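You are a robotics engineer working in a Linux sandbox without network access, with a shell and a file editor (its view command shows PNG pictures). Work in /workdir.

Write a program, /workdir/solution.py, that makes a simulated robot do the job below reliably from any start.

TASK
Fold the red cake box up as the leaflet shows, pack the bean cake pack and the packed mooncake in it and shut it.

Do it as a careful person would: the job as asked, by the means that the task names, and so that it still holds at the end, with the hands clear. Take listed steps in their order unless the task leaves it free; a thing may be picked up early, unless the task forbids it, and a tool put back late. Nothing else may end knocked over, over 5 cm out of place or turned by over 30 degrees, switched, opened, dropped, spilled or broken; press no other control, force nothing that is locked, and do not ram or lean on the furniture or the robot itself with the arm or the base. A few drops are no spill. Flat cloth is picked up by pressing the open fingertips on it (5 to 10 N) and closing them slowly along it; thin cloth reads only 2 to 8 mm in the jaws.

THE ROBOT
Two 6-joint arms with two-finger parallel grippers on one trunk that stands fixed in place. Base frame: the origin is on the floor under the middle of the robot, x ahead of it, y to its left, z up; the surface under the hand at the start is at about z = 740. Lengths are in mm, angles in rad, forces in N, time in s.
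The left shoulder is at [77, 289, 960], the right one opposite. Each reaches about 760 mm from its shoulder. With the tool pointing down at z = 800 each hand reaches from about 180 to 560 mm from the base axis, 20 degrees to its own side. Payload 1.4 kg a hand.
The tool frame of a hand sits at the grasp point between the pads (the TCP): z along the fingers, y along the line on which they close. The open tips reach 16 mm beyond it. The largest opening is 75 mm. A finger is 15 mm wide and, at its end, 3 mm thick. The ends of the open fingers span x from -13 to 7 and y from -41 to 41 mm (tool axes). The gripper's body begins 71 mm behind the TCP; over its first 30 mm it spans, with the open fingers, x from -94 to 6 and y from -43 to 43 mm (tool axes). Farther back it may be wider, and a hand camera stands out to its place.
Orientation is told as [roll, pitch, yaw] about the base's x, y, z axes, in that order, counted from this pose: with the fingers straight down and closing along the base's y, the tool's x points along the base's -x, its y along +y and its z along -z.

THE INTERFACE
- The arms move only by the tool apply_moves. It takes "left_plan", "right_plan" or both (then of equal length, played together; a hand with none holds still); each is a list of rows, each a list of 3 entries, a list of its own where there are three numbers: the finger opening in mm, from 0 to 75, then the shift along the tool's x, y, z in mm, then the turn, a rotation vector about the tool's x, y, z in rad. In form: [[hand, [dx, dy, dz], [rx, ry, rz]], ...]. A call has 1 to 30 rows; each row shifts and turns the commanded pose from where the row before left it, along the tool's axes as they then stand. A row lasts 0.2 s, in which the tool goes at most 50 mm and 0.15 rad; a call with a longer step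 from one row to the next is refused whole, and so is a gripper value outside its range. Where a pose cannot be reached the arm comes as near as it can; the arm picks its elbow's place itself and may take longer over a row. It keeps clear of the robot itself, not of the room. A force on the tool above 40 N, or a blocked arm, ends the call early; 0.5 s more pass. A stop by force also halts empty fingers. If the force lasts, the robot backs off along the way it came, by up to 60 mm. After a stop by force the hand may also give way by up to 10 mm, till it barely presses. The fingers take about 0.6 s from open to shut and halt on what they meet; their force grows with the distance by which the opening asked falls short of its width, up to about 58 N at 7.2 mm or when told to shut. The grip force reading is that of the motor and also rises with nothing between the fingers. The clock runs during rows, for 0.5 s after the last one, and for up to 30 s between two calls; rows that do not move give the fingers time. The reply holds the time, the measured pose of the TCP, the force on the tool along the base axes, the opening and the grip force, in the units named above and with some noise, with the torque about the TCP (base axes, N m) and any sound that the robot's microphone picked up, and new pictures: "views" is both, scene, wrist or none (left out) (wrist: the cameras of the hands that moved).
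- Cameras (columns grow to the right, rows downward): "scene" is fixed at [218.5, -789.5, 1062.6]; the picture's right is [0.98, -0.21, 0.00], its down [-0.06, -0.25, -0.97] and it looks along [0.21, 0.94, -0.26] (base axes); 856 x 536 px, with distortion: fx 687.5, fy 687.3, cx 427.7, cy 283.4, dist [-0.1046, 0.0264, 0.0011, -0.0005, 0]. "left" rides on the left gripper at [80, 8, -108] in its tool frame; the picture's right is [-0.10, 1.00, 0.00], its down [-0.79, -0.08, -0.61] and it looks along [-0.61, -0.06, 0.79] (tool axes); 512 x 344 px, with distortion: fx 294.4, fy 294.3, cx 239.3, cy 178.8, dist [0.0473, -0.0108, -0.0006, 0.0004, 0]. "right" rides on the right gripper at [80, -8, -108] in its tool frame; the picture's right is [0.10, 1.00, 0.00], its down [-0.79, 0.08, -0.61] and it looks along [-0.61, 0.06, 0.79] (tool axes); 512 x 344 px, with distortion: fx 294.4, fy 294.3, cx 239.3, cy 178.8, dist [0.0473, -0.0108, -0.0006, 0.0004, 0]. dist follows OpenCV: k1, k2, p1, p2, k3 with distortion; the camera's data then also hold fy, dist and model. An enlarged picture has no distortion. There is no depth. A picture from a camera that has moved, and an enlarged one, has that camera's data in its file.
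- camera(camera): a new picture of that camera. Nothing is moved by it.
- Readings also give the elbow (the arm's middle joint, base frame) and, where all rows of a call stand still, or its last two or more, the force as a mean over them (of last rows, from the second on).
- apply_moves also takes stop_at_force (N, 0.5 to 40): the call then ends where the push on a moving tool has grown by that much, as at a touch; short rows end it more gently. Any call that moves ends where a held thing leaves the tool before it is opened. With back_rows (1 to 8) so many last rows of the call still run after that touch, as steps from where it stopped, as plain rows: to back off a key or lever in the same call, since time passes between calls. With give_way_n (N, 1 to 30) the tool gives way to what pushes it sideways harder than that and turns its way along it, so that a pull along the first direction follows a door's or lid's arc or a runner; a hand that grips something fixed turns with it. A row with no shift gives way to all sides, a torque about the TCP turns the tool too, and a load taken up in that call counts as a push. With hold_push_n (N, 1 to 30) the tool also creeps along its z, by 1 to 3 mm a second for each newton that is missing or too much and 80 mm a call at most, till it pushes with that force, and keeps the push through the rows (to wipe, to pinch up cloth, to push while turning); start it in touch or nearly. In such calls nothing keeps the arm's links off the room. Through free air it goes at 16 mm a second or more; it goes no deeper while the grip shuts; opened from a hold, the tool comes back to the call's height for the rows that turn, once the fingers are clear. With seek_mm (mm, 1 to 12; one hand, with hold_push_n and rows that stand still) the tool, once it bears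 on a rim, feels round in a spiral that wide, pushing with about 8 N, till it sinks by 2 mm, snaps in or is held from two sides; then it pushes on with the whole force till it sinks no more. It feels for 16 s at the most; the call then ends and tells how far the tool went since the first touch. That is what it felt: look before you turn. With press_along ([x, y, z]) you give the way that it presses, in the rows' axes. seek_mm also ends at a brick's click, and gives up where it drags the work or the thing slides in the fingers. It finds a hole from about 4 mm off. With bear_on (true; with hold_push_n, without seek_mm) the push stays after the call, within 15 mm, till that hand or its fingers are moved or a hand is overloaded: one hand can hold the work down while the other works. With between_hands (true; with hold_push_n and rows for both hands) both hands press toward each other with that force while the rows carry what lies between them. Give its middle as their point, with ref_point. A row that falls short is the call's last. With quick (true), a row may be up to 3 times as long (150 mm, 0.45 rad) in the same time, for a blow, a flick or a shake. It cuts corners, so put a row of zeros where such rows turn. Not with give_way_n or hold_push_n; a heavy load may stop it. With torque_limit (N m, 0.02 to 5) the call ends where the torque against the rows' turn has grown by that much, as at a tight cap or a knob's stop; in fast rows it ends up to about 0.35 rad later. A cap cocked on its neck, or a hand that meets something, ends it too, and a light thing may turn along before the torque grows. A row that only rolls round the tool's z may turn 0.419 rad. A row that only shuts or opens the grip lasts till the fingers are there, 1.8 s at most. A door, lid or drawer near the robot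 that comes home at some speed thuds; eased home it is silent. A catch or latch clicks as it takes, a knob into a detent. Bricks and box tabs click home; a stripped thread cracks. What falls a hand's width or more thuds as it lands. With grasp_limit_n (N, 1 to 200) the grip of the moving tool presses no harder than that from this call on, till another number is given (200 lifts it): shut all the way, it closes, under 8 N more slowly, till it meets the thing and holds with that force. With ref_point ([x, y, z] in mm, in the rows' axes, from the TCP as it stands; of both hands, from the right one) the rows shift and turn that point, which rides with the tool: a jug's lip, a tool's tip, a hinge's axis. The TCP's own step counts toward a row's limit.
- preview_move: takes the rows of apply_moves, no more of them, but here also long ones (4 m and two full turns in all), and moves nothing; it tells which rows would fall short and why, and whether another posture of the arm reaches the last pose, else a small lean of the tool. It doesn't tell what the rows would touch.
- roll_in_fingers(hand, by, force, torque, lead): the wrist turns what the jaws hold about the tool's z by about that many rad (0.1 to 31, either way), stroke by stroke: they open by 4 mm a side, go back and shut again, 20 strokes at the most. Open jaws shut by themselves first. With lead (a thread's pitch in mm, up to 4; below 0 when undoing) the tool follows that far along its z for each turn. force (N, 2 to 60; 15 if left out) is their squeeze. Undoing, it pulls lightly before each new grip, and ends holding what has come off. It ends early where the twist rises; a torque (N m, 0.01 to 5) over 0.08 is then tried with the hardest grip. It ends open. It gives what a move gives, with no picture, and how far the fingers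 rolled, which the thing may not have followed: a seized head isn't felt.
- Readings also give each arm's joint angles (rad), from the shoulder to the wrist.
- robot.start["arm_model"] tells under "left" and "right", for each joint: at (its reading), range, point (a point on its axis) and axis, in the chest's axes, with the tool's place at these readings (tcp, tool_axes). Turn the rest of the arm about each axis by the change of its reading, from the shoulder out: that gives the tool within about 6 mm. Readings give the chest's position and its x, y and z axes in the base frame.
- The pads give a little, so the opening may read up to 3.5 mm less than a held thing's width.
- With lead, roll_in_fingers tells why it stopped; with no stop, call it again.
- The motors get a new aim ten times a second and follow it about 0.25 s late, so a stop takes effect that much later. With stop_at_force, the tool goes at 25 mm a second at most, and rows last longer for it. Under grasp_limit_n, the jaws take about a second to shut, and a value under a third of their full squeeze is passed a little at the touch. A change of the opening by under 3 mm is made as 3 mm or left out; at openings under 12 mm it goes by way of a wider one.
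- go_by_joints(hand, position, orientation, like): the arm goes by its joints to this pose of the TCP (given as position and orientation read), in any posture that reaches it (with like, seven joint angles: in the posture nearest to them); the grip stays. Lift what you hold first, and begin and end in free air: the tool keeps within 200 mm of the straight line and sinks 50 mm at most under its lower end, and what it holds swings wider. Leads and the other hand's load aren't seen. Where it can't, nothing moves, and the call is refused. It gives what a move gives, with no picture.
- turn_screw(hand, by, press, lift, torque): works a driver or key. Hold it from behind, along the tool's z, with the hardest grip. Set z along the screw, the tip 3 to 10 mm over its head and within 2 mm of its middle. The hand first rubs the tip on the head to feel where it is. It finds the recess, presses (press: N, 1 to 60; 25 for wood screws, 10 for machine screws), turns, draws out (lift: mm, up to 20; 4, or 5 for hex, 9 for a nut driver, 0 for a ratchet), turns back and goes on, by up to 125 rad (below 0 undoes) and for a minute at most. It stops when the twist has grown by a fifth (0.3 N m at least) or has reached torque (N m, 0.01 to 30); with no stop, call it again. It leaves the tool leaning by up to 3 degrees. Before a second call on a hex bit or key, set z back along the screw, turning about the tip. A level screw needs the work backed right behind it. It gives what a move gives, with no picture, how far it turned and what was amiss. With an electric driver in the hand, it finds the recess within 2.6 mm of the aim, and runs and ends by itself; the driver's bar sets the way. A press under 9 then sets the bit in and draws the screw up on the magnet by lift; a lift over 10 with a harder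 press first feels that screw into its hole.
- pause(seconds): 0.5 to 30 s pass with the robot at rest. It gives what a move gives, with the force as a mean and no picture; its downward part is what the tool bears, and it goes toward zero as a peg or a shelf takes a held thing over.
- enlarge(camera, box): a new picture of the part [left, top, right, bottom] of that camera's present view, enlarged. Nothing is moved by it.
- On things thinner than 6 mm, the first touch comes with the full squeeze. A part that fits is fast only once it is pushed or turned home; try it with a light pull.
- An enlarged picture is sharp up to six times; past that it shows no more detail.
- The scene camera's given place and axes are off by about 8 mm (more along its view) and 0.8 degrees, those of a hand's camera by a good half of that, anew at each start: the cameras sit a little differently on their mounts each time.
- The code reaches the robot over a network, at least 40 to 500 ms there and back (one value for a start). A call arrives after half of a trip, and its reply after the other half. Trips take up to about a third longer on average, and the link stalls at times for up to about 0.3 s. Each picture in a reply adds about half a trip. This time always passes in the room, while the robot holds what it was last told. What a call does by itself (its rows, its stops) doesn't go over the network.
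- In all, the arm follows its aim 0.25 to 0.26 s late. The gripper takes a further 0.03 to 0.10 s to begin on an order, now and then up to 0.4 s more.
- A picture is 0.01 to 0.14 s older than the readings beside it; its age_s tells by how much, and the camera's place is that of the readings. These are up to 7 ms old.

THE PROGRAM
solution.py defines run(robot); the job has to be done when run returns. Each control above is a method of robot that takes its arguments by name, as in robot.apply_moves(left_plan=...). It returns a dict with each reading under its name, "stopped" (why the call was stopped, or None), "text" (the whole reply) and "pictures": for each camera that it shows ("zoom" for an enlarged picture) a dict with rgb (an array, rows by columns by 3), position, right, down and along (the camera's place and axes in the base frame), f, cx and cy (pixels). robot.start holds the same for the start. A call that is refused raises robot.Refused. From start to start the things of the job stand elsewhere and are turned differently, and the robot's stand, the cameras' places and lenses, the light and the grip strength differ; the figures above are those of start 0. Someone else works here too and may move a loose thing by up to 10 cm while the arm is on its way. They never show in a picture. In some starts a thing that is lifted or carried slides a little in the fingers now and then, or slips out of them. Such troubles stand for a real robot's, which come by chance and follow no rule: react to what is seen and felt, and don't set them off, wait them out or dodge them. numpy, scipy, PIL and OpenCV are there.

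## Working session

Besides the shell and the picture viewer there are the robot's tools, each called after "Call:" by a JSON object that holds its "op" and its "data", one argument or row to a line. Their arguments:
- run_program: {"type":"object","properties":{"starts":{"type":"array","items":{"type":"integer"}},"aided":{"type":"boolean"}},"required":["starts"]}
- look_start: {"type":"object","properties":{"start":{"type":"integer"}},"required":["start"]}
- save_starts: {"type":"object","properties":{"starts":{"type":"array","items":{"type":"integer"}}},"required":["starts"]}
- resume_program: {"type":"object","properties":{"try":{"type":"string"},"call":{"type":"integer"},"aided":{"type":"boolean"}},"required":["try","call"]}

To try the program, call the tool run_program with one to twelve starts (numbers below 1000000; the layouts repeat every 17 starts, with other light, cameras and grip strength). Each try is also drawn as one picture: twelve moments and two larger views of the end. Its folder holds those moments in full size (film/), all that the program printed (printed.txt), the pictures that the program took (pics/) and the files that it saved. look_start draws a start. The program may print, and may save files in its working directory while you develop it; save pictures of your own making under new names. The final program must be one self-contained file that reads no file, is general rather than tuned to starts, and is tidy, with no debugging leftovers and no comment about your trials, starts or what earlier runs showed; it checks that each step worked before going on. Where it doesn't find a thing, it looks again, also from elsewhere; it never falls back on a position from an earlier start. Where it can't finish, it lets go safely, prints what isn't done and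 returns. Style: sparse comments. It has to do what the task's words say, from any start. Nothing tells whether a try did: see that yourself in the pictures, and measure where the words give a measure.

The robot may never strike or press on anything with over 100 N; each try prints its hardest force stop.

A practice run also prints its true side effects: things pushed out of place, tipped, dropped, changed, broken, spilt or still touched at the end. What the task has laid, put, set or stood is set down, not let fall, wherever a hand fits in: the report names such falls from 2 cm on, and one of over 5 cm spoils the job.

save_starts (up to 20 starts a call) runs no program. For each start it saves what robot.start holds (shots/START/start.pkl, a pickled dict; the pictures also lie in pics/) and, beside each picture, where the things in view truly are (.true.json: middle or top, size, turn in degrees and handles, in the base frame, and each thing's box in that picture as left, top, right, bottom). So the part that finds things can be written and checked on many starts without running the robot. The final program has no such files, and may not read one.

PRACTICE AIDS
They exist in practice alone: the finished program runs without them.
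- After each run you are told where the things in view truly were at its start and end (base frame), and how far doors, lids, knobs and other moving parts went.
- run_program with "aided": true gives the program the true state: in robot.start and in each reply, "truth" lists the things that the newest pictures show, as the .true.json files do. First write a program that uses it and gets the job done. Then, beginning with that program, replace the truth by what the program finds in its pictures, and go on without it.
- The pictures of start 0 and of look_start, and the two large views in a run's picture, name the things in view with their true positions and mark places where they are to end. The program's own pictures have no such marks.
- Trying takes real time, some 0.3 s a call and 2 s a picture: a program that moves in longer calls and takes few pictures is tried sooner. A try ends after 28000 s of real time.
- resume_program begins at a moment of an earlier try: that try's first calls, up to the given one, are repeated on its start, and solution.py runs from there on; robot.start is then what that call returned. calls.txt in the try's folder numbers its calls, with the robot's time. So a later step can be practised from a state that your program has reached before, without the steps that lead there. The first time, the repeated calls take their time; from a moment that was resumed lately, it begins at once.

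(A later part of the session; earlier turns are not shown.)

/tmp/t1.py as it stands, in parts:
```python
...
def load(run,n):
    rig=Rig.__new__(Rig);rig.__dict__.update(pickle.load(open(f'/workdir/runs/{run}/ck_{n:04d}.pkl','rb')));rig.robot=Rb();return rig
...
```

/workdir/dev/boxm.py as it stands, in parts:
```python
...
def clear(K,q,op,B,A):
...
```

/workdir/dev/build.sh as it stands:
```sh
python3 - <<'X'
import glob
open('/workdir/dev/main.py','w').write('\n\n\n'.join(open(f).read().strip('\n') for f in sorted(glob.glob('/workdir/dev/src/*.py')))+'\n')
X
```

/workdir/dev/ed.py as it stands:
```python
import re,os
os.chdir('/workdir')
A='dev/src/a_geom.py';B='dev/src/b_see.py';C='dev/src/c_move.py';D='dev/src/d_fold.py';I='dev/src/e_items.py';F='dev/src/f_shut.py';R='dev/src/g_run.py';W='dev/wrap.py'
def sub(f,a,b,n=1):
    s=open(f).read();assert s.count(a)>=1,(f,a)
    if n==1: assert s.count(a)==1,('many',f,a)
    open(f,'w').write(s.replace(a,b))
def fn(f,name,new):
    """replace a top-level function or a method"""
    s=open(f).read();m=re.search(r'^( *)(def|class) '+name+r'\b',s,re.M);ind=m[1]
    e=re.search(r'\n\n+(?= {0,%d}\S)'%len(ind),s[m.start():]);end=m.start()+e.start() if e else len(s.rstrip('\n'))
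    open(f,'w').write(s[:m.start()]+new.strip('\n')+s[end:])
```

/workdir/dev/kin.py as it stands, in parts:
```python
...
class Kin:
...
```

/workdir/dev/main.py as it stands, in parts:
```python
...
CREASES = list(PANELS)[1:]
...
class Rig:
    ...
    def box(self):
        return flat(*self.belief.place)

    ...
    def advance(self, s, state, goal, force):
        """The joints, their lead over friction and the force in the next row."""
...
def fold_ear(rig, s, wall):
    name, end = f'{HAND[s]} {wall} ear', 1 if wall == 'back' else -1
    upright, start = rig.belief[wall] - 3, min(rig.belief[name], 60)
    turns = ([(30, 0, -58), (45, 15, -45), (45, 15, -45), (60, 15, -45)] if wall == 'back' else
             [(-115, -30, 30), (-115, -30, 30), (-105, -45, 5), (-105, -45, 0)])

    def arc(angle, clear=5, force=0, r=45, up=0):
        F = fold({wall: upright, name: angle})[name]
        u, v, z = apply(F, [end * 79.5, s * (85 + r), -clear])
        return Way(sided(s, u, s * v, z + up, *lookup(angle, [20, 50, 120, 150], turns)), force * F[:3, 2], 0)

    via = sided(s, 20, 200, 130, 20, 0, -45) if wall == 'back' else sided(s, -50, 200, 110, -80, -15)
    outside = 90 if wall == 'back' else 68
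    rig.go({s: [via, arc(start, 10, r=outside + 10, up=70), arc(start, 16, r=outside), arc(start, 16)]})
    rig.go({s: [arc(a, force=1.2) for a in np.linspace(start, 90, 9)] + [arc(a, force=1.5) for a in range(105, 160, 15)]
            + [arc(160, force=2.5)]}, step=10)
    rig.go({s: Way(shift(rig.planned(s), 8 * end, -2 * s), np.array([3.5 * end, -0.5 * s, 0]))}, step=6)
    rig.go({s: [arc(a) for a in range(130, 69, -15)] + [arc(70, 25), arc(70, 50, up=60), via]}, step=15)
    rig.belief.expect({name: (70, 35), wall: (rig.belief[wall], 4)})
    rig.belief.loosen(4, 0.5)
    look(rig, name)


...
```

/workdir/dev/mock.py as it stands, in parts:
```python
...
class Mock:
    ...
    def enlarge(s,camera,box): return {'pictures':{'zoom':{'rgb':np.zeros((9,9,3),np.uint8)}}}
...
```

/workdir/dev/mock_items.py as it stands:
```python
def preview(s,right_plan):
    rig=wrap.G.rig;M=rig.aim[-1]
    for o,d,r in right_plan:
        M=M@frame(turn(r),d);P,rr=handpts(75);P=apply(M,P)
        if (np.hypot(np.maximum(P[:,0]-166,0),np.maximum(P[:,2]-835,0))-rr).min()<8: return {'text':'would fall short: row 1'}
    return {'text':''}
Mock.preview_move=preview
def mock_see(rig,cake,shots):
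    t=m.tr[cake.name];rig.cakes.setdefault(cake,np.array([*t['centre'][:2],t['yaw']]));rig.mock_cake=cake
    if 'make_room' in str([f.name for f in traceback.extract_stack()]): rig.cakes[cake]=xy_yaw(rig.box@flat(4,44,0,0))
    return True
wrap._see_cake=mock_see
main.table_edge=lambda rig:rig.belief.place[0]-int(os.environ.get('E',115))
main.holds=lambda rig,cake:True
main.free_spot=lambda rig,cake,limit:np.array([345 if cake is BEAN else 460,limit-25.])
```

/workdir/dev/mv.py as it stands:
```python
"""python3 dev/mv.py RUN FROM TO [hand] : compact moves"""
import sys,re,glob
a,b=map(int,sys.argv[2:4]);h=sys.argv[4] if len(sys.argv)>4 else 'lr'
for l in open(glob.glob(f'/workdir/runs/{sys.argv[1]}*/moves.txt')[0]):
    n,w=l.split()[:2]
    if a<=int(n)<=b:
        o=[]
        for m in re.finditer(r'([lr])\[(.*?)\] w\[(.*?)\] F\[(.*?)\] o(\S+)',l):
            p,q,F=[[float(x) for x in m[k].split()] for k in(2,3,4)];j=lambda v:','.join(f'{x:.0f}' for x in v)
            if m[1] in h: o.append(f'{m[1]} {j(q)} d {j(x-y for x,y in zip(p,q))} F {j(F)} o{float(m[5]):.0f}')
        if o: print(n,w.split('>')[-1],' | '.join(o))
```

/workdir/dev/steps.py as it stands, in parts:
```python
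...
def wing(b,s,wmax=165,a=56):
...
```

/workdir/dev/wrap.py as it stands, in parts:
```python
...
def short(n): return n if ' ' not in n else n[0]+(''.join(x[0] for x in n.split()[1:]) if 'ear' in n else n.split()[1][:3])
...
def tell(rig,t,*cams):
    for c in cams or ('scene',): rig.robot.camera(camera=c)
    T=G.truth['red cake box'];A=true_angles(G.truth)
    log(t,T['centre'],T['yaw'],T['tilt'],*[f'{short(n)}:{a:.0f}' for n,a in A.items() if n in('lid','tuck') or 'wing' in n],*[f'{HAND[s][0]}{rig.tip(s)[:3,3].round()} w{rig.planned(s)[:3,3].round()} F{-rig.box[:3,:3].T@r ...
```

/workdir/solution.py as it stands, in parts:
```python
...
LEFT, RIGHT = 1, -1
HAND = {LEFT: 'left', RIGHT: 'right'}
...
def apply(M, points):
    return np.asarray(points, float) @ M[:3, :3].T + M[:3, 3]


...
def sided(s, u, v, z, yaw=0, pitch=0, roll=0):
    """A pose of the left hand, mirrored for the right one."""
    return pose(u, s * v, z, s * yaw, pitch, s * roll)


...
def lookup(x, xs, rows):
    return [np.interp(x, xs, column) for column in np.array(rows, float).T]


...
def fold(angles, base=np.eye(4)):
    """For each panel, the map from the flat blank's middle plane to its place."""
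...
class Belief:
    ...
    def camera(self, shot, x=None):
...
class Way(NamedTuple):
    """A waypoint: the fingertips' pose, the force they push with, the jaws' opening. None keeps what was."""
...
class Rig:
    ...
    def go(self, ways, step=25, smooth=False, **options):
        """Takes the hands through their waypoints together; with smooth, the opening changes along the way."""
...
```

```bash
cd /workdir; ls runs/119_start130; grep -l "leant" runs/119_*/log.txt runs/119_*/printed.txt 2>/dev/null; grep -h "leant" runs/119_*/log.txt | cut -c1-260; cat dev/wrap.py
```

```text
belief0.pkl
cake_0011_b.pkl
cake_0011_p.pkl
cake_0013_b.pkl
cake_0016_p.pkl
cake_0318_b.pkl
cake_0322_b.pkl
cake_0324_b.pkl
cake_0337_b.pkl
cake_0342_b.pkl
cake_0347_p.pkl
cake_0351_p.pkl
cake_0353_p.pkl
cake_0366_p.pkl
calls.txt
ck_0020.pkl
ck_0026.pkl
ck_0031.pkl
ck_0069.pkl
ck_0082.pkl
ck_0093.pkl
ck_0099.pkl
ck_0109.pkl
ck_0114.pkl
ck_0130.pkl
ck_0145.pkl
ck_0163.pkl
ck_0169.pkl
ck_0173.pkl
ck_0184.pkl
ck_0191.pkl
ck_0201.pkl
ck_0208.pkl
ck_0214.pkl
ck_0218.pkl
ck_0240.pkl
ck_0247.pkl
ck_0253.pkl
ck_0259.pkl
ck_0266.pkl
ck_0273.pkl
ck_0283.pkl
ck_0305.pkl
ck_0309.pkl
ck_0316.pkl
ck_0345.pkl
ck_0369.pkl
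ck_0375.pkl
ck_0392.pkl
ck_0398.pkl
ck_0404.pkl
ck_0418.pkl
ck_0424.pkl
ck_0432.pkl
ck_0441.pkl
ck_0450.pkl
film
film.png
log.txt
moves.txt
pics
printed.txt
see_0011_001.pkl
see_0020_002.pkl
see_0026_003.pkl
see_0031_004.pkl
see_0033_005.pkl
see_0035_006.pkl
see_0037_007.pkl
see_0039_008.pkl
see_0041_009.pkl
see_0043_010.pkl
see_0045_011.pkl
see_0047_012.pkl
see_0049_013.pkl
see_0052_014.pkl
see_0054_015.pkl
see_0056_016.pkl
see_0058_017.pkl
see_0060_018.pkl
see_0062_019.pkl
see_0064_020.pkl
see_0066_021.pkl
see_0068_022.pkl
see_0074_023.pkl
see_0082_024.pkl
see_0084_025.pkl
see_0093_026.pkl
see_0099_027.pkl
see_0109_028.pkl
see_0114_029.pkl
see_0130_030.pkl
see_0145_031.pkl
see_0163_032.pkl
see_0169_033.pkl
see_0173_034.pkl
see_0180_035.pkl
see_0183_036.pkl
see_0191_037.pkl
see_0194_038.pkl
see_0201_039.pkl
see_0208_040.pkl
see_0214_041.pkl
see_0218_042.pkl
see_0240_043.pkl
see_0247_044.pkl
see_0253_045.pkl
see_0259_046.pkl
see_0266_047.pkl
see_0273_048.pkl
see_0276_049.pkl
see_0283_050.pkl
see_0305_051.pkl
see_0309_052.pkl
see_0316_053.pkl
see_0345_054.pkl
see_0369_055.pkl
see_0375_056.pkl
see_0382_057.pkl
see_0385_058.pkl
see_0388_059.pkl
see_0391_060.pkl
see_0398_061.pkl
see_0404_062.pkl
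see_0411_063.pkl
see_0414_064.pkl
see_0417_065.pkl
see_0424_066.pkl
see_0432_067.pkl
see_0435_068.pkl
see_0441_069.pkl
see_0444_070.pkl
see_0450_071.pkl
solution.py
table.pkl
runs/119_start128/log.txt
runs/119_start129/log.txt
runs/119_start130/log.txt
runs/119_start133/log.txt
runs/119_start134/log.txt
runs/119_start135/log.txt
runs/119_start136/log.txt
runs/119_start139/log.txt
340    ?? fold_ear {'the left forearm leant on something, up to 9 N': ''}
341    ?? fold_ear {'the left forearm leant on something, up to 11 N': ''}
342    ?? fold_ear {'the left forearm leant on something, up to 7 N': ''}
301    ?? fold_ear {'the left forearm leant on something, up to 10 N': ''}
302    ?? fold_ear {'the left forearm leant on something, up to 11 N': ''}
303    ?? fold_ear {'the left forearm leant on something, up to 9 N': ''}
268    ?? fold_ear {'the left forearm leant on something, up to 10 N': ''}
269    ?? fold_ear {'the left forearm leant on something, up to 10 N': ''}
270    ?? fold_ear {'the left forearm leant on something, up to 8 N': ''}
321    ?? fold_ear {'the left forearm leant on something, up to 9 N': ''}
322    ?? fold_ear {'the left forearm leant on something, up to 10 N': ''}
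323    ?? fold_ear {'the left forearm leant on something, up to 8 N': ''}
283    ?? fold_ear {'the left forearm leant on something, up to 9 N': ''}
284    ?? fold_ear {'the left forearm leant on something, up to 9 N': ''}
285    ?? fold_ear {'the left forearm leant on something, up to 7 N': ''}
350    ?? fold_ear {'the left forearm leant on something, up to 11 N': ''}
351    ?? fold_ear {'the left forearm leant on something, up to 11 N': ''}
352    ?? fold_ear {'the left forearm leant on something, up to 9 N': ''}
279    ?? fold_ear {'the left forearm leant on something, up to 11 N': ''}
280    ?? fold_ear {'the left forearm leant on something, up to 10 N': ''}
281    ?? fold_ear {'the left forearm leant on something, up to 8 N': ''}
268    ?? fold_ear {'the left forearm leant on something, up to 9 N': ''}
269    ?? fold_ear {'the left forearm leant on something, up to 10 N': ''}
270    ?? fold_ear {'the left forearm leant on something, up to 9 N': ''}
"""dev wrapper: counts calls, logs estimate vs truth, saves shots and checkpoints"""
import sys,os,pickle,glob,traceback,time,copy
import main
from main import *
np.set_printoptions(precision=1,suppress=True,linewidth=200)
TR={'front wall':'front','back wall':'back','lid':'lid','tuck flap':'tuck'}
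for w in('left','right'): TR.update({w+' front ear':w+' front ear',w+' back ear':w+' back ear',w+' lid wing':w+' wing',w+' outer wall':w+' outer',w+' wall top':w+' top',w+' inner wall':w+' inner'})
def short(n): return n if ' ' not in n else n[0]+(''.join(x[0] for x in n.split()[1:]) if 'ear' in n else n.split()[1][:3])
class G: n=0;truth={};log=None;k=0;rig=None;t=0;mock=False;watch=();views='scene'
def where(n=3): return '>'.join([f.name for f in traceback.extract_stack() if f.filename.endswith('main.py') and f.name not in('<lambda>','ensure','held','go','work','send','fold_box','run','build_side','attempt','shut_box')][-n:])
def log(*a):
    print(G.n,*a,file=G.log,flush=True)
class Proxy:
    def __init__(s,r): s.r=r;s.start=r.start;s.Refused=r.Refused
    def __getattr__(s,k):
        def f(**kw):
            w=k=='apply_moves' and not G.mock and any(x in where(9) for x in G.watch) and 'look' not in where() and 'hold_box' not in where() and 'let_go' not in where()
            if w: kw['views']=G.views
            r=getattr(s.r,k)(**kw);G.n+=1;G.t=r.get('time',G.t)
            if k=='apply_moves':
                G.truth={}
                if r.get('heard') or r['stopped'] or any('out of reach' in x for x in r): log('   !!',where(),r.get('heard'),r['stopped'],[f'{a} {b}' for a,b in r.items() if 'out of reach' in a])
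                odd={a:b for a,b in r.items() if not a.startswith(('left_','right_','chest')) and 'allow a turn' not in a and 'stop' not in a and a not in('time','stopped','text','pictures','truth','heard') and 'out of reach' not in a}
                if odd: log('   ??',where(),odd)
                G.text=r['text']
            G.truth.update({t['name']:t for t in r.get('truth',[])})
            if w: log('   w',where(),*[f'{short(n)}:{a:.0f}' for n,a in true_angles(G.truth).items() if abs(a)>2.5 and (abs(a-90)>3 or n in('lid','tuck','back','front') or 'wing' in n)],*[f"{n[:4]}{np.round(t['centre']).astype(int).tolist()}y{t['yaw']:.0f}t{t['tilt']:.0f}" for n,t in G.truth.items() if n in('red cake box','bean cake pack','packed mooncake')])
            return r
        return f
def true_angles(T): return {TR[n[13:]]:t['now'] for n,t in T.items() if 'now' in t and n[13:] in TR}
def report(b,T):
    t=T.get('red cake box');A=true_angles(T);o=f'{b.place.round()}'
    if t:
        o+=f" d{(b.place-[*t['centre'][:2],(t['yaw']+270)%360-180]).round()}"+(f" tilt{t['tilt']}" if t['tilt'] else '')
    if abs(b.x[TILT])>1.5: o+=f' T{b.x[TILT]:.0f}'
    o=o.replace('.','')
    for n in CREASES:
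        e=b[n];a=A.get(n)
        if abs(e)>2.5 or (a and abs(a)>2.5): o+=f' {short(n)}:{e:.0f}'+(f'~{b.sd(n):.0f}' if b.sd(n)>2 else '')+('?' if a is None else f'({a:.0f})' if abs(a-e)>2.5 else '')
    return o
_see=Belief.see
def see(b,shots,*a,**k):
    pre=b.x.copy(),b.P.astype(np.float64).copy(),dict(b.last_q);t=time.time();ok=_see(b,shots,*a,**k);G.k+=1
    S=[]
    for s in shots: c=copy.copy(s);c.rgb=cv2.imencode('.png',s.rgb.round().clip(0,255).astype(np.uint8))[1];S.append(c)
    pickle.dump(dict(fixed=set(b.fixed),pre=pre,post=b.x,shots=S,a=a,k=k,truth=G.truth,where=where(),ok=ok,n=G.n),open(f'see_{G.n:04d}_{G.k:03d}.pkl','wb'))
    h,d,_=np.sum(b.support(shots,b.x),1)
    log(where(),''.join(HAND[s.s][0] for s in shots),'' if ok else 'NO',f'{h:.0f}/{d:.0f}',report(b,G.truth),f'{time.time()-t:.0f}s');return ok
_see_cake=main.see_cake
def see_cake_(rig,cake,shots):
    ok=_see_cake(rig,cake,shots);t=G.truth.get(cake.name);p=rig.cakes.get(cake)
    if G.mock: return ok
    L=[f'{sc:.2f}' for s in shots for sc,_ in cake.sightings(s,rig.belief.camera(s)[0],p) if sc>.4]
    log(where(),cake.name[:4],L,'NO' if not ok else f'{p.round()} box{offset_to(rig,p).round()}',f"d{(p[:2]-t['centre'][:2]).round()} {(p[2]-t['yaw']+cake.period/2)%cake.period-cake.period/2:.0f}" if t and ok else t and t['centre'],f"tilt{t['tilt']} z{t['centre'][2]}" if t and (t['tilt'] or t['centre'][2]>756) else '')
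    S=[]
    for s in shots: c=copy.copy(s);c.rgb=cv2.imencode('.png',s.rgb.round().clip(0,255).astype(np.uint8))[1];S.append((c,rig.belief.camera(s)[0]))
    pickle.dump(dict(shots=S,cake=cake.name,truth=t),open(f'cake_{G.n:04d}_{cake.name[0]}.pkl','wb'));return ok
_look=main.look
def look_(rig,*c,**k):
    r=_look(rig,*c,**k);checkpoint(rig);return r
def checkpoint(rig):
    if G.mock: return
    d={k:v for k,v in rig.__dict__.items() if k!='robot'};d['reply']={k:v for k,v in rig.reply.items() if k not in('pictures',)}
    d['cakes']={c.name:p for c,p in rig.cakes.items()}
    if d.pop('table_shots'):
        if not os.path.exists('table.pkl'): pickle.dump(rig.table_shots,open('table.pkl','wb'))
        d['table']=os.path.basename(os.getcwd())
    pickle.dump(d,open(f'ck_{G.n:04d}.pkl','wb'))
_go=Rig.go
def go(rig,ways,*a,**k):
    try: _go(rig,ways,*a,**k)
    finally:
        if not G.mock: print(G.n,where(),*[f'{HAND[s][0]}{rig.tip(s)[:3,3].round()} w{rig.planned(s)[:3,3].round()} F{-rig.box[:3,:3].T@rig.reply[HAND[s]+"_force"]} o{rig.gap(s)}' for s in ways],file=G.moves,flush=True)
def load(robot,ck):
    run,n=ck;f=glob.glob(f'/workdir/runs/{run}*/ck_{n:04d}.pkl')[0]
    rig=Rig.__new__(Rig);rig.__dict__.update(pickle.load(open(f,'rb')));rig.robot=robot;G.n=n
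    if not hasattr(rig.belief,'fixed'): rig.belief.fixed=set()
    rig.cakes={c:rig.__dict__.get('cakes',{})[c.name] for c in (BEAN,MOONCAKE) if c.name in rig.__dict__.get('cakes',{})}
    rig.__dict__.setdefault('gains',{s:np.ones(3,np.float32) for s in HAND});rig.table_shots=[];rig.__dict__.setdefault('adrift',{1,-1})
    if hasattr(rig,'table'): rig.table_shots=pickle.load(open(f'/workdir/runs/{rig.table}/table.pkl','rb'))
    d=max(np.abs(np.subtract(rig.reply[h+'_position'],robot.start[h+'_position'])).max() for h in HAND.values() if h+'_position' in robot.start) if 'left_position' in robot.start and not G.mock else 0
    if d>3: print('replay differs',d)
    return rig
def run(robot,plan,ck=None):
    G.log=open('log.txt','w');G.moves=open('moves.txt','w');G.n=G.k=0;t=time.time()
    if not G.mock: Belief.see=see
    main.wrap_tell=(lambda *a:0) if G.mock else tell;main.look=look_;main.see_cake=see_cake_;Rig.go=go;robot=Proxy(robot)
    rig=G.rig=load(robot,ck) if ck else Rig(robot)
    if not G.mock: pickle.dump(rig.belief,open('belief0.pkl','wb'))
    try: plan(rig)
    except Trouble as e: print('TROUBLE',e,[f.name for f in traceback.extract_tb(e.__traceback__)][2:])
    print('calls',G.n,'t',G.t,'real',round(time.time()-t))
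def tell(rig,t,*cams):
    for c in cams or ('scene',): rig.robot.camera(camera=c)
    T=G.truth['red cake box'];A=true_angles(G.truth)
    log(t,T['centre'],T['yaw'],T['tilt'],*[f'{short(n)}:{a:.0f}' for n,a in A.items() if n in('lid','tuck') or 'wing' in n],*[f'{HAND[s][0]}{rig.tip(s)[:3,3].round()} w{rig.planned(s)[:3,3].round()} F{-rig.box[:3,:3].T@rig.reply[HAND[s]+"_force"]} o{rig.gap(s)}' for s in HAND if np.abs(rig.tip(s)[1,3])<150])
```

```bash
cd /workdir; cat dev/mock2.py; cat dev/mk.py; cat dev/plan.txt; python3 dev/mv.py 119_start130 260 274 l; sed -n '/^25[0-9] /,/^28[0-9] /p' runs/119_start130/log.txt | cut -c1-250
```

```text
"""python3 dev/mock2.py START... : kinematic dry run of solution.py (new code)"""
import sys,os,pickle,json,glob,runpy,traceback; sys.path.insert(0,'/workdir/dev')
os.system('sh /workdir/dev/build.sh')
import kin,boxm,wrap,main
from main import *
src=open('/workdir/dev/mock.py').read();ns={'np':np};exec(src[src.index('def handpts'):src.index('WARN={}')],ns);handpts,parts=ns['handpts'],ns['parts']
OLD={n:wrap.short(n).replace('win','wing').replace('inn','in') for n in CREASES}
def where():
    F=[f for f in traceback.extract_stack() if f.filename.endswith('main.py') and f.name not in('<lambda>','ensure','held','go','work','send','advance','grip','press_on')]
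    return ' '.join(f'{f.name}:{f.lineno}' for f in F[-2 if F[-1].name in('look','lift_edge','shove','let_go') else -1:])
def warn(k,v,big=False):
    k=(where(),k);WARN[k]=(max if big else min)(WARN.get(k,v),v)
class Mock:
    class Refused(Exception): pass
    def __init__(s,n):
        s.start=pickle.load(open(f'/workdir/shots/{n}/start.pkl','rb'));s.K={h:kin.Kin(s.start,HAND[h]) for h in HAND};s.tr={};s.t=0
        for f in glob.glob(f'/workdir/shots/{n}/pics/*.true.json'): s.tr.update({t['name']:t for t in json.load(open(f))['things']})
    def apply_moves(s,left_plan=None,right_plan=None,**kw):
        rig=wrap.G.rig;L=dict(s.start,stopped=None,heard='click' if 'lock_side' in where() else None);s.t+=.5+.2*len(left_plan or right_plan);L['time']=s.t
        cmd=dict(rig.aim);q={h:rig.state[h][0] for h in HAND};op=dict(rig.opening)
        for i in range(len(left_plan or right_plan)):
            for h,p in ((1,left_plan),(-1,right_plan)):
                if p: cmd[h]=cmd[h]@frame(turn(p[i][2]),p[i][1]);op[h]=p[i][0];assert 0<=op[h]<=75
                P,r=handpts(op[h]);P=apply(cmd[h],P);d=(np.hypot(np.maximum(P[:,0]-166,0),np.maximum(P[:,2]-835,0))-r).min()
                if d<int(os.environ.get("B",15)) and p: warn(HAND[h][0]+' body',round(d))
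                q[h]=s.K[h].ik(cmd[h],q[h],12 if i==0 else 4)[0]
            a,b=[parts(s.K[h],q[h],op[h]) for h in HAND]
            d,m,n=min((np.linalg.norm(a[m][0][:,None]-b[n][0],axis=2).min()-a[m][1]-b[n][1],m,n) for m in a for n in b)
            if d<int(os.environ.get('D',30)): warn(m+'-'+n,round(d))
        for h,n in HAND.items():
            qq=rig.state[h][0];M=rig.belief.arms[h].tool(qq);j=np.zeros(7);j[JOINTS]=qq
            L.update({n+'_position':M[:3,3],n+'_orientation':kin.R2rpy(M[:3,:3]),n+'_joint angles':j,n+'_opening':max(op[h],getattr(rig,'mock_gap',2) if h==-1 else 2),n+'_force':np.zeros(3),n+'_wrist_torque':np.zeros(3)})
        return L
_adv=Rig.advance
def advance(rig,s,state,goal,force):
    r=_adv(rig,s,state,goal,force);M=rig.belief.arms[s].tool(r[0])@TIP;d=np.linalg.norm(turn_of(M[:3,:3].T@goal[:3,:3]))/DEG;e=np.linalg.norm(M[:3,3]-goal[:3,3])
    if d>int(os.environ.get('L',6)): warn(HAND[s][0]+' lean',round(d),1)
    if e>3: warn(HAND[s][0]+' miss',round(e),1)
    if os.environ.get('C') and not force.any():
        for (a,n),d in boxm.clear(m.K[s],r[0],rig.opening[s],rig.box,{OLD[c]:rig.belief[c] for c in CREASES}).items():
            if d<(0 if a in('tip','fing') else 6) and (n!='table' or a not in('tip','fing')): warn(f'{HAND[s][0]} {a}-{n}',round(d))
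    return r
Rig.advance=advance;Rig.anchor=lambda r,s:None;Rig.shoot=lambda r,hands=HAND:[];Belief.see_fingertips=lambda b,s:None;wrap.G.mock=True;main.ARM_MEAN[:]=0
def see(b,shots,search=None,otherwise=None):
    b.P[78:,78:]=np.eye(len(CREASES));return True
Belief.see=see
def find(b,shots): t=m.tr['red cake box'];b.x[BOX[[0,1,5]]]=*t['centre'][:2],t['yaw']+90;return True
Belief.find_blank=find
_ex=Belief.expect
def expect(b,C):
    _ex(b,{n:({70:85,75:90,85:90,-25:-38}.get(v,v) if type(v)==int else v,sd) for n,(v,sd) in C.items()})
Belief.expect=expect
if os.path.exists('/workdir/dev/mock_items.py'): exec(open('/workdir/dev/mock_items.py').read())
os.makedirs('/tmp/mock',exist_ok=True);os.chdir('/tmp/mock')
for n in sys.argv[1:]:
    WARN={};m=Mock(int(n));print('== start',n,m.tr['red cake box']['centre'])
    try: runpy.run_path('/workdir/solution.py')['run'](m)
    except Exception as e: print('FAIL',[f'{f.name}:{f.lineno}' for f in traceback.extract_tb(e.__traceback__)[3:]],repr(e))
    W={}
    for (w,k),v in WARN.items(): W.setdefault(w,[]).append(f'{k} {v}')
    for w,L in W.items(): print('!!',w,'|',', '.join(L))
"""python3 dev/mk.py [RUN CALL] ['plan body'] : writes a dev solution.py"""
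import sys,os
os.system('sh /workdir/dev/build.sh');a=sys.argv[1:]
ck=(a[0],int(a[1])) if a and a[0][:3].isdigit() else None
body=a[-1] if a and not a[-1].isdigit() else open('/workdir/dev/plan.txt').read()
open('/workdir/solution.py','w').write("import sys; sys.path.insert(0,'/workdir/dev')\nimport wrap,main\nfrom main import *\nlook=wrap.look_\ndef plan(rig):\n"+''.join('    '+l+'\n' for l in body.strip('\n').split('\n'))+f"def run(robot): wrap.run(robot,plan,{ck})\n")
if not rig.places: prepare(rig);wrap.checkpoint(rig)
if not rig.locked=={1,-1} or rig.holder and not rig.belief['right wing']>50: fold_box(rig)
if not all(c in rig.cakes and in_box(rig,c) is not None for c in (BEAN,MOONCAKE)): pack_cakes(rig)
shut_box(rig)
260 fold_ear l 92,124,17 d 2,5,0 F 1,-1,-1 o0
261 fold_ear l 43,44,22 d 6,1,4 F 2,0,-1 o0
262 fold_ear l 51,42,22 d 5,2,4 F 6,-0,-0 o0
263 fold_ear l 20,200,130 d -2,-2,-1 F 2,3,0 o0
264 look l -70,187,213 d 2,0,2 F -0,-0,-0 o75
267 fold_ear l -102,113,18 d -3,-1,-1 F 1,-0,-1 o0
268 fold_ear l -43,45,20 d 13,14,4 F -5,-4,2 o0
269 fold_ear l -51,43,20 d 11,15,5 F -7,-6,-0 o0
270 fold_ear l -50,200,110 d -1,-1,0 F 2,-0,1 o0
271 look l -70,187,213 d 1,0,0 F -0,-1,1 o75
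274 bend_side l -35,200,100 d -1,-1,-1 F 2,1,-0 o75
253 hold>hold_box>look lr  388/505 [408 113   0] d[-3  5  1] front:90 back:88 lfe:-36 lbe:-17? lwin:23 rfe:90 rbe:90 rout:90 rtop:92 rinn:87 1s
259 clear_wing>flatten_wing>look lr  392/498 [409 113  -0] d[-4  6  2] front:90 back:88 lfe:-36 lbe:-17? lwin:-8(-5) rfe:90 rbe:90 rout:90 rtop:92 rinn:87 2s
266 fold_ear>look lr  399/486 [410 113  -1] d[-3  6  1] front:90 back:89 lfe:-36 lbe:92(89) lwin:-8? rfe:90 rbe:90 rout:90 rtop:92 rinn:87 4s
268    ?? fold_ear {'the left forearm leant on something, up to 10 N': ''}
269    ?? fold_ear {'the left forearm leant on something, up to 10 N': ''}
270    ?? fold_ear {'the left forearm leant on something, up to 8 N': ''}
273 fold_ear>look lr  411/503 [412 109  -3] d[-4  7  1] front:90 back:89 lfe:90~2 lbe:92(89) lwin:3? rfe:90 rbe:90 rout:90 rtop:92 rinn:87 8s
276 bend_side>lift_edge>glance l  61/81 [412 109  -3] d[-4  7  1] front:90 back:89 lfe:90~2 lbe:92(89) lwin:4? rfe:90 rbe:90 rout:90 rtop:92 rinn:87 0s
283 bend_side>look lr  414/501 [413 109  -3] d[-2  6  1] front:90 back:89 lfe:90 lbe:92(89) lwin:4 linn:22~4? rfe:90 rbe:90 rout:90 rtop:92 rinn:87 2s
```

```bash
cd /workdir; cat > /tmp/plan_a.txt <<'EOF'
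import types
s,wall=LEFT,'front'
name, end = f'{HAND[s]} {wall} ear', -1
upright, start = rig.belief[wall] - 3, min(rig.belief[name], 60)
turns = [(-115, -30, 30), (-115, -30, 30), (-105, -45, 5), (-105, -45, 0)]
def arc(angle, clear=5, force=0, r=45, up=0):
    F = fold({wall: upright, name: angle})[name]
    u, v, z = apply(F, [end * 79.5, s * (85 + r), -clear])
    return Way(sided(s, u, s * v, z + up, *lookup(angle, [20, 50, 120, 150], turns)), force * F[:3, 2], 0)
via = sided(s, -50, 200, 110, -80, -15)
outside=68
rig.go({s: [via, arc(start, 10, r=outside + 10, up=70), arc(start, 16, r=outside), arc(start, 16)]})
rig.go({s: [arc(a, force=1.2) for a in np.linspace(start, 90, 9)]},step=10)
for a in (105,120,135,150,160):
    rig.go({s: arc(a, force=1.5)},step=10)
    wrap.tell(rig,f'a{a}')
    print(a,rig.reply['left_joint angles'],rig.reply['left_elbow'],[k for k in rig.reply if 'leant' in k])
rig.robot.camera(camera='right')
rig.robot.enlarge(camera='scene',box=[330,130,630,400])
EOF
python3 dev/mk.py 119_start130 266 "$(cat /tmp/plan_a.txt)"; cat solution.py | head -8
```

```text
import sys; sys.path.insert(0,'/workdir/dev')
import wrap,main
from main import *
look=wrap.look_
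def plan(rig):
    import types
    s,wall=LEFT,'front'
    name, end = f'{HAND[s]} {wall} ear', -1
```

Call:
{"op": "resume_program", "data": {
  "try": "119_start130",
  "call": 266,
  "aided": true
}}

```text
start 130: the program ran to its end; ended at 597 s after 14 calls; force stops 0; side effects: gift front is still touched; gift left front ear is still touched; gift left dust is still touched; picture: runs/120_start130/film.png
truly, at the start (base frame, mm): red cake box middle [298.0, -2.0, 741.0], turned -90.0 degrees; bean cake pack middle [460.0, -225.0, 750.0], turned -129.0 degrees; red cake box inside top [302.0, -2.0, 743.0], turned -90.0 degrees; packed mooncake middle [354.0, -341.0, 751.0], turned 140.0 degrees; red cake box front wall middle [202.0, -2.0, 741.0], turned to 0.0 degrees (shut 90.0, open 0.0); red cake box left outer wall middle [297.0, 121.0, 741.0], turned to 0.0 degrees (shut 90.0, open 0.0); red cake box left front ear middle [202.0, 110.0, 741.0], turned to -0.0 degrees (shut 90.0, open 0.0); red cake box back wall middle [393.0, -1.0, 741.0], turned to -0.0 degrees (shut 90.0, open 0.0); red cake box right inner wall middle [299.0, -198.0, 741.0], turned to 0.0 degrees (shut 90.0, open 0.0); red cake box left wall top middle [296.0, 158.0, 741.0], turned to 0.0 degrees (shut 90.0, open 0.0); red cake box left back ear middle [391.0, 112.0, 741.0], turned to 0.0 degrees (shut 90.0, open 0.0); red cake box right wall top middle [299.0, -161.0, 741.0], turned to 0.0 degrees (shut 90.0, open 0.0); red cake box right outer wall middle [298.0, -124.0, 741.0], turned to 0.0 degrees (shut 90.0, open 0.0); red cake box right front ear middle [204.0, -115.0, 741.0], turned to -0.0 degrees (shut 90.0, open 0.0); red cake box left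 inner wall middle [296.0, 195.0, 741.0], turned to 0.0 degrees (shut 90.0, open 0.0); red cake box right back ear middle [393.0, -113.0, 741.0], turned to 0.0 degrees (shut 90.0, open 0.0)
truly, at the end (base frame, mm): red cake box middle [417.0, 102.0, 742.0], turned -95.0 degrees; bean cake pack middle [460.0, -225.0, 750.0], turned -129.0 degrees; red cake box inside top [421.0, 101.0, 743.0], turned -95.0 degrees; packed mooncake middle [354.0, -341.0, 751.0], turned 140.0 degrees; red cake box left front ear middle [374.0, 166.0, 774.0], turned to 150.7 degrees (shut 90.0, open 0.0); red cake box right front ear middle [376.0, 20.0, 774.0], turned to 89.5 degrees (shut 90.0, open 0.0); red cake box front wall middle [356.0, 107.0, 775.0], turned to 89.8 degrees (shut 90.0, open 0.0); red cake box left outer wall middle [428.0, 224.0, 742.0], turned to 0.5 degrees (shut 90.0, open 0.0); red cake box right inner wall middle [410.0, 21.0, 776.0], turned to 86.4 degrees (shut 90.0, open 0.0); red cake box right wall top middle [410.0, 17.0, 809.0], turned to 93.0 degrees (shut 90.0, open 0.0); red cake box right outer wall middle [409.0, 13.0, 776.0], turned to 89.6 degrees (shut 90.0, open 0.0); red cake box left back ear middle [459.0, 184.0, 775.0], turned to 89.3 degrees (shut 90.0, open 0.0); red cake box left wall top middle [431.0, 261.0, 742.0], turned to 0.3 degrees (shut 90.0, open 0.0); red cake box right back ear middle [444.0, 14.0, 775.0], turned to 89.5 degrees (shut 90.0, open 0.0); red cake box back wall middle [479.0, 96.0, 776.0], turned to 88.8 degrees (shut 90.0, open 0.0); red cake box left inner wall middle [434.0, 298.0, 743.0], turned to -0.1 degrees (shut 90.0, open 0.0)
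truly, parts that move: red cake box front wall turns from 90 (shut) to 0 (open) degrees: 0 at the start, 0 to 159.1 on the way, 89.8 at the end; red cake box left outer wall turns from 90 (shut) to 0 (open) degrees: 0 at the start, -0.1 to 1.4 on the way, 0.5 at the end; red cake box left front ear turns from 90 (shut) to 0 (open) degrees: -0 at the start, -70.5 to 150.7 on the way, 150.7 at the end; red cake box back wall turns from 90 (shut) to 0 (open) degrees: -0 at the start, -0 to 150.8 on the way, 88.8 at the end; red cake box right inner wall turns from 90 (shut) to 0 (open) degrees: 0 at the start, 0 to 100.2 on the way, 86.4 at the end; red cake box left wall top turns from 90 (shut) to 0 (open) degrees: 0 at the start, 0 to 0.4 on the way, 0.3 at the end; red cake box left back ear turns from 90 (shut) to 0 (open) degrees: 0 at the start, -35.4 to 172 on the way, 89.3 at the end; red cake box right wall top turns from 90 (shut) to 0 (open) degrees: 0 at the start, 0 to 99.6 on the way, 93 at the end
105 [0.049, 0.552, 0.0, 2.094, 0.483, 0.778, -1.773] [218.0, 292.0, 1185.0] []
120 [0.065, 0.621, 0.0, 1.99, 0.63, 0.74, -1.796] [233.0, 288.9, 1175.1] []
135 [0.077, 0.625, 0.0, 1.974, 0.654, 0.749, -1.782] [234.2, 287.0, 1173.9] []
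150 [0.087, 0.63, 0.0, 1.958, 0.681, 0.754, -1.782] [235.0, 285.1, 1173.1] ['the left forearm leant on something, up to 7 N']
160 [0.094, 0.613, 0.0, 1.995, 0.641, 0.75, -1.758] [231.0, 283.9, 1175.9] ['the left forearm leant on something, up to 9 N']
calls 280 t 596.8 real 34
```

```bash
cd /workdir; ls runs/120_start130/pics | tail -8; cat runs/120_start130/log.txt | cut -c1-250
```

```text
320_scene.json
320_scene.png
322_scene.json
322_scene.png
323_right.json
323_right.png
324_zoom.json
324_zoom.png
270 a105 [413.0, 107.0, 742.0] -92.0 0 l[-19.  75.  22.] w[-18.  78.  22.] F[ 2.6 -0.1 -1.4] o0.0 r[-60. -38.  41.] w[-61. -39.  38.] F[  1.    1.5 -10.6] o2.5
272 a120 [413.0, 107.0, 742.0] -92.0 0 l[-24.  64.  23.] w[-21.  67.  22.] F[ 2.9 -0.5 -0.9] o0.0 r[-61. -38.  41.] w[-61. -39.  38.] F[  2.4   1.9 -11.4] o2.5
274 a135 [414.0, 106.0, 742.0] -93.0 0 l[-25.  62.  23.] w[-27.  57.  22.] F[ 0.8 -1.8 -0.4] o0.0 r[-60. -39.  41.] w[-61. -39.  38.] F[-0.2  1.  -9.6] o2.5
275    ??  {'the left forearm leant on something, up to 7 N': ''}
276 a150 [416.0, 103.0, 742.0] -94.0 0 l[-27.  60.  24.] w[-36.  49.  21.] F[ 0.6 -2.8 -0.5] o0.0 r[-59. -39.  41.] w[-61. -39.  38.] F[  0.2   0.7 -10.1] o2.5
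277    ??  {'the left forearm leant on something, up to 9 N': ''}
278 a160 [417.0, 102.0, 742.0] -95.0 0 l[-30.  59.  23.] w[-43.  45.  20.] F[-4.7 -3.6  1.4] o0.0 r[-59. -39.  41.] w[-61. -39.  38.] F[  0.4   1.9 -12.2] o2.5
```

View /workdir/runs/120_start130/pics/324_zoom.png

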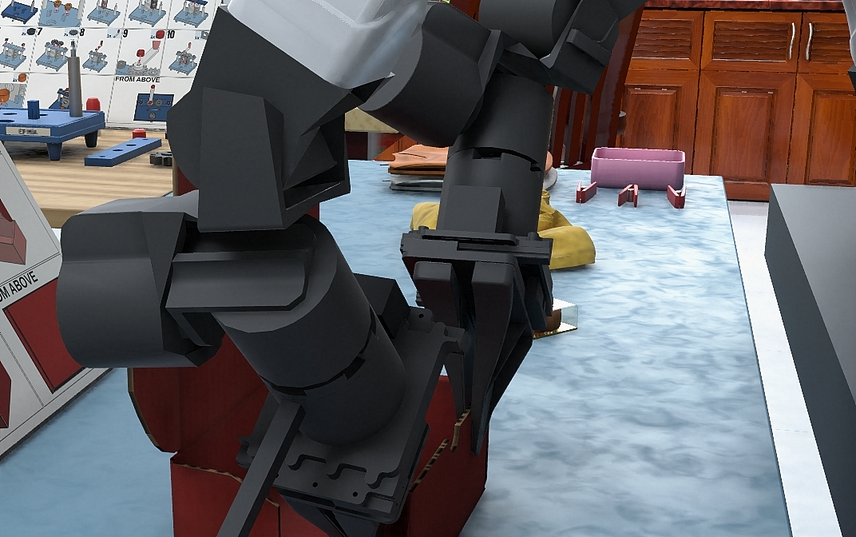

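```bash
cd /workdir
cat > /tmp/ear.py <<'EOF'
import sys,pickle,numpy as np
sys.path.insert(0,'/workdir/dev')
exec(open('/tmp/t1.py').read().split('\nif __name__')[0]) if 0 else None
EOF
sed -n 1,30p /tmp/t1.py; grep -n "def clear" -A25 dev/boxm.py; grep -n "def parts" -B14 -A16 dev/mock.py
```

```text
import sys; sys.path.insert(0,'/workdir/dev')
import pickle, numpy as np, main
from main import *
np.set_printoptions(precision=1,suppress=True,linewidth=200)
class Rb:
    def preview_move(s,**k): return {'text':''}
def load(run,n):
    rig=Rig.__new__(Rig);rig.__dict__.update(pickle.load(open(f'/workdir/runs/{run}/ck_{n:04d}.pkl','rb')));rig.robot=Rb();return rig
if __name__=='__main__':
  rig=load('118_start118',337)
  print(rig.belief.place,rig.places,rig.cakes)
  for lean in (25,12):
    print('lean',lean)
    for y in (-120,-160,-200,-240,-280,-320,-360,-400):
        row=''
        for x in range(300,520,15):
            M=grasp(rig,(x,y,0),lean)
            row+=' %d:'%x+''.join('01'[rig.reaches(RIGHT,p)] for p in (shift(M,z=60),M,shift(M,-10,0,-14)))
        print(y,row)
  s=RIGHT
  for x in (400,420,438):
    M=grasp(rig,(x,-272,0),25)
    for p in (shift(M,z=60),M,shift(M,-10,0,-14)):
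        st=rig.state[s]
        for _ in range(2): st=rig.advance(s,st,rig.box@p,np.zeros(3))
        T=rig.true_tip(s,*st);G=rig.box@p
        print(x,np.degrees(st[0]),np.linalg.norm(T[:3,3]-G[:3,3]).round(1),np.degrees(np.linalg.norm(turn_of(T[:3,:3].T@G[:3,:3]))).round(1))
  print(np.degrees(rig.belief.arms[s].range).T)
49:def clear(K,q,op,B,A):
50-    M,J,P=K.fk(q,True);M=np.linalg.inv(B)@M;H={k:(p@M[:3,:3].T+M[:3,3],r) for k,(p,r) in hand(op).items()}
51-    Bi=np.linalg.inv(B);w=(M@[-44,0,-166,1])[:3];ax=Bi[:3,:3]@J[3:,4];ax=ax*np.sign(ax@(w-(Bi@[*P[0],1])[:3]))
52-    H['j5']=(np.linspace(w,w+60*ax,6),32);F=frames(A);o={}
53-    for k,(p,r) in H.items():
54-        o[k,'table']=p[:,2].min()-r
55-        for n,f in F.items(): o[k,n]=sdist((p-f[:3,3])@f[:3,:3],PAN[n][3]).min()-r
56-    return o
1-"""python3 dev/mock.py START [state]: kinematic dry run of solution.py with a crude body / hand-hand check"""
2-import sys,os,pickle,json,glob,runpy,traceback; sys.path.insert(0,'/workdir/dev')
3-from kin import *
4-import base2
5-def handpts(op):
6-    P=[((80,0,-108),25),((45,0,-95),10)]
7-    for y in (-1,1):
8-        for x in (0,-44,-88): P+=[((x,y*37,-77),7),((x,y*37,-96),7)]
9-        P+=[((0,y*(op/2+2),14),3),((0,y*(op/2+6),-25),8),((-40,y*(op/2+6),-25),8)]
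10-    P+=[((-44,0,-130),32),((-44,0,-180),32)]
11-    return np.array([p for p,r in P],float),np.array([r for p,r in P],float)
12:def parts(K,q,op):
13-    M,J,P=K.fk(q,True);A=J[3:].T
14-    tp=lambda L:np.array(L,float)@M[:3,:3].T+M[:3,3]
15-    seg=lambda a,b,n=6:a+np.linspace(0,1,n)[:,None]*(b-a)
16-    w=tp([[-44,0,-166]])[0]
17-    return dict(cam=(tp([[80,0,-108]]),25),stick=(tp([[55,0,-98],[30,0,-92]]),12),body=(tp([[x,y,z] for x in(0,-44,-88) for y in(-37,0,37) for z in(-77,-96)]),15),
18-      fing=(tp([[x,y*op/2,z] for x,z in((0,14),(0,-25),(-40,-25)) for y in(-1,1)]),10),j6=(seg(tp([[-44,0,-110]])[0],w,4),36),
19-      j5=(seg(w,w+A[4]*np.sign(A[4]@(w-P[0]))*60,4),45),j4=(seg(w,P[3],4),42),fore=(seg(P[3],P[2],12),46))
20-WARN={}
21-class Mock:
22-    class Refused(Exception): pass
23-    def __init__(s,n,state):
24-        s.start=pickle.load(open(f'/workdir/shots/{n}/start.pkl','rb'));s.K={h:Kin(s.start,h) for h in base2.H}
25-        tr={}
26-        for f in glob.glob(f'/workdir/shots/{n}/pics/*.true.json'):
27-            j=json.load(open(f))
28-            for t in (j if isinstance(j,list) else j.get('things',j)): tr[t['name']]=t
```

```bash
cd /workdir; cat > /tmp/ear.py <<'EOF'
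import sys; sys.path.insert(0,'/tmp'); sys.path.insert(0,'/workdir/dev')
from t1 import *
import kin,boxm,wrap
rig=load('119_start130',266)
st0=pickle.load(open('/workdir/shots/11/start.pkl','rb'));K=kin.Kin(st0,'left')
OLD={n:wrap.short(n).replace('win','wing').replace('inn','in') for n in CREASES}
s=LEFT;name='left front ear'
for T in [(-105,-45,0),(-95,-45,0),(-90,-45,0),(-80,-45,0),(-105,-45,15),(-115,-30,30),(-105,-35,10),(-95,-35,10),(-105,-55,0),(-90,-45,-10),(-100,-45,10),(-100,-40,10),(-100,-40,15),(-90,-40,10)]:
  o=[]
  for angle in (120,135,160):
    F = fold({'front': 87, name: angle})[name]
    u, v, z = apply(F, [-79.5, 130, -5])
    M=sided(s,u-(8 if angle==160 else 0),v,z,*T)
    st=rig.state[s]
    for _ in range(4): st=rig.advance(s,st,rig.box@M,np.zeros(3))
    A={OLD[c]:rig.belief[c] for c in CREASES};A[OLD[name]]=angle
    c=boxm.clear(K,st[0],0,rig.box,A)
    o.append({f'{a}-{n}':round(d) for (a,n),d in c.items() if d<(25 if a=='j5' else 8) and a!='tip' and n!='table'})
  print(T,np.degrees(st[0]).round(),o[0],'|',o[2])
EOF
python3 /tmp/ear.py
```

```text
(-105, -45, 0) [   8.   34.  117.   36.   43. -101.] {'fing-lfe': -1, 'fing-lbe': 6, 'j5-lwing': -2} | {'fing-front': -1, 'fing-lfe': -1, 'j5-lwing': 9}
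(-95, -45, 0) [  8.  30. 125.  22.  43. -87.] {'fing-lfe': -1, 'j5-lwing': 13} | {'fing-front': -1, 'fing-lfe': -1}
(-90, -45, 0) [  8.  28. 129.  15.  43. -80.] {'fing-lfe': -1, 'j5-lwing': 21} | {'fing-front': -1, 'fing-lfe': -1}
(-80, -45, 0) [  9.  24. 137.   1.  45. -65.] {'fing-lfe': -1} | {'fing-front': -1, 'fing-lfe': -1}
(-105, -45, 15) [  8.  25. 137.   5.  42. -86.] {'fing-lfe': -1} | {'fing-front': -1, 'fing-lfe': -1}
(-115, -30, 30) [ 15.  18. 151. -19.  56. -84.] {'fing-front': 0, 'fing-lfe': -1} | {'fing-front': -1, 'fing-lfe': -1}
(-105, -35, 10) [ 13.  23. 132.  13.  53. -86.] {'fing-lfe': -1} | {'fing-front': -1, 'fing-lfe': -1}
(-95, -35, 10) [ 14.  21. 137.   3.  55. -73.] {'fing-lfe': -1} | {'fing-front': -1, 'fing-lfe': -1}
(-105, -55, 0) [   4.   40.  113.   44.   35. -111.] {'fing-lfe': 5, 'fing-lbe': 7, 'cam-lin': 4, 'j5-lwing': 22} | {'fing-front': 0, 'fing-lfe': -1, 'cam-lin': 1, 'j5-lwing': 13}
(-90, -45, -10) [  8.  35. 115.  36.  42. -90.] {'fing-lfe': 0, 'fing-lbe': 6, 'j5-lwing': -3} | {'fing-front': 0, 'fing-lfe': -1, 'j5-lwing': 3}
(-100, -45, 10) [  8.  25. 134.   8.  43. -84.] {'fing-lfe': -1} | {'fing-front': -1, 'fing-lfe': -1}
(-100, -40, 10) [ 11.  23. 135.   8.  48. -81.] {'fing-lfe': -1} | {'fing-front': -1, 'fing-lfe': -1}
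(-100, -40, 15) [ 11.  21. 141.  -3.  49. -77.] {'fing-lfe': -1} | {'fing-front': -1, 'fing-lfe': -1}
(-90, -40, 10) [ 12.  20. 141.  -4.  52. -68.] {'fing-lfe': -1} | {'fing-front': -1, 'fing-lfe': -1}
```

```bash
cd /workdir; python3 - <<'EOF'
exec(open('dev/ed.py').read())
sub(D,"""    turns = ([(30, 0, -58), (45, 15, -45), (45, 15, -45), (60, 15, -45)] if wall == 'back' else
             [(-115, -30, 30), (-115, -30, 30), (-105, -45, 5), (-105, -45, 0)])
""","""    yaw = -92 if s == LEFT else -105  # The left wrist has to clear the lid's wing.
    turns = ([(30, 0, -58), (45, 15, -45), (45, 15, -45), (60, 15, -45)] if wall == 'back' else
             [(-115, -30, 30), (-115, -30, 30), (yaw, -45, 5), (yaw, -45, 0)])
""")
EOF
python3 dev/mk.py 119_start130 266 "wrap.G.watch=('fold_ear',)
fold_ear(rig,LEFT,'front')"
```

```text
(no output)
```

Call:
{"op": "resume_program", "data": {
  "try": "119_start130",
  "call": 266,
  "aided": true
}}

```text
start 130: the program ran to its end; ended at 602 s after 7 calls; force stops 0; side effects: gift front is still touched; picture: runs/121_start130/film.png
truly, at the start (base frame, mm): red cake box middle [298.0, -2.0, 741.0], turned -90.0 degrees; bean cake pack middle [460.0, -225.0, 750.0], turned -129.0 degrees; red cake box inside top [302.0, -2.0, 743.0], turned -90.0 degrees; packed mooncake middle [354.0, -341.0, 751.0], turned 140.0 degrees; red cake box front wall middle [202.0, -2.0, 741.0], turned to 0.0 degrees (shut 90.0, open 0.0); red cake box left outer wall middle [297.0, 121.0, 741.0], turned to 0.0 degrees (shut 90.0, open 0.0); red cake box left front ear middle [202.0, 110.0, 741.0], turned to -0.0 degrees (shut 90.0, open 0.0); red cake box back wall middle [393.0, -1.0, 741.0], turned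 to -0.0 degrees (shut 90.0, open 0.0); red cake box right inner wall middle [299.0, -198.0, 741.0], turned to 0.0 degrees (shut 90.0, open 0.0); red cake box left wall top middle [296.0, 158.0, 741.0], turned to 0.0 degrees (shut 90.0, open 0.0); red cake box left back ear middle [391.0, 112.0, 741.0], turned to 0.0 degrees (shut 90.0, open 0.0); red cake box right wall top middle [299.0, -161.0, 741.0], turned to 0.0 degrees (shut 90.0, open 0.0); red cake box right outer wall middle [298.0, -124.0, 741.0], turned to 0.0 degrees (shut 90.0, open 0.0); red cake box right front ear middle [204.0, -115.0, 741.0], turned to -0.0 degrees (shut 90.0, open 0.0); red cake box left inner wall middle [296.0, 195.0, 741.0], turned to 0.0 degrees (shut 90.0, open 0.0); red cake box right back ear middle [393.0, -113.0, 741.0], turned to 0.0 degrees (shut 90.0, open 0.0)
truly, at the end (base frame, mm): red cake box middle [410.0, 109.0, 742.0], turned -89.0 degrees; bean cake pack middle [460.0, -225.0, 750.0], turned -129.0 degrees; red cake box inside top [414.0, 109.0, 743.0], turned -89.0 degrees; packed mooncake middle [354.0, -341.0, 751.0], turned 140.0 degrees; red cake box front wall middle [348.0, 109.0, 775.0], turned to 89.8 degrees (shut 90.0, open 0.0); red cake box right inner wall middle [411.0, 28.0, 776.0], turned to 86.4 degrees (shut 90.0, open 0.0); red cake box right wall top middle [411.0, 24.0, 809.0], turned to 93.0 degrees (shut 90.0, open 0.0); red cake box right outer wall middle [411.0, 21.0, 776.0], turned to 89.6 degrees (shut 90.0, open 0.0); red cake box right back ear middle [445.0, 25.0, 775.0], turned to 89.5 degrees (shut 90.0, open 0.0); red cake box back wall middle [472.0, 110.0, 776.0], turned to 88.5 degrees (shut 90.0, open 0.0); red cake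 box left front ear middle [375.0, 193.0, 774.0], turned to 92.0 degrees (shut 90.0, open 0.0); red cake box right lid wing middle [477.0, 8.0, 870.0], turned to 0.4 degrees (shut 90.0, open 0.0); red cake box lid middle [476.0, 110.0, 869.0], turned to -1.3 degrees (shut 90.0, open 0.0); red cake box left back ear middle [444.0, 195.0, 775.0], turned to 89.3 degrees (shut 90.0, open 0.0); red cake box left lid wing middle [477.0, 212.0, 870.0], turned to -4.9 degrees (shut 90.0, open 0.0); red cake box left outer wall middle [408.0, 232.0, 742.0], turned to 0.5 degrees (shut 90.0, open 0.0)
truly, parts that move: red cake box front wall turns from 90 (shut) to 0 (open) degrees: 0 at the start, 0 to 89.8 on the way, 89.8 at the end; red cake box left outer wall turns from 90 (shut) to 0 (open) degrees: 0 at the start, 0 to 0.5 on the way, 0.5 at the end; red cake box left front ear turns from 90 (shut) to 0 (open) degrees: -0 at the start, -34 to 170.3 on the way, 92 at the end; red cake box back wall turns from 90 (shut) to 0 (open) degrees: -0 at the start, -0 to 88.5 on the way, 88.5 at the end; red cake box right inner wall turns from 90 (shut) to 0 (open) degrees: 0 at the start, 0 to 86.4 on the way, 86.4 at the end; red cake box left wall top turns from 90 (shut) to 0 (open) degrees: 0 at the start, 0 to 0.3 on the way, 0.3 at the end; red cake box left back ear turns from 90 (shut) to 0 (open) degrees: 0 at the start, 0 to 89.3 on the way, 89.3 at the end; red cake box right wall top turns from 90 (shut) to 0 (open) degrees: 0 at the start, 0 to 93 on the way, 93 at the end
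calls 273 t 602.0 real 46
```

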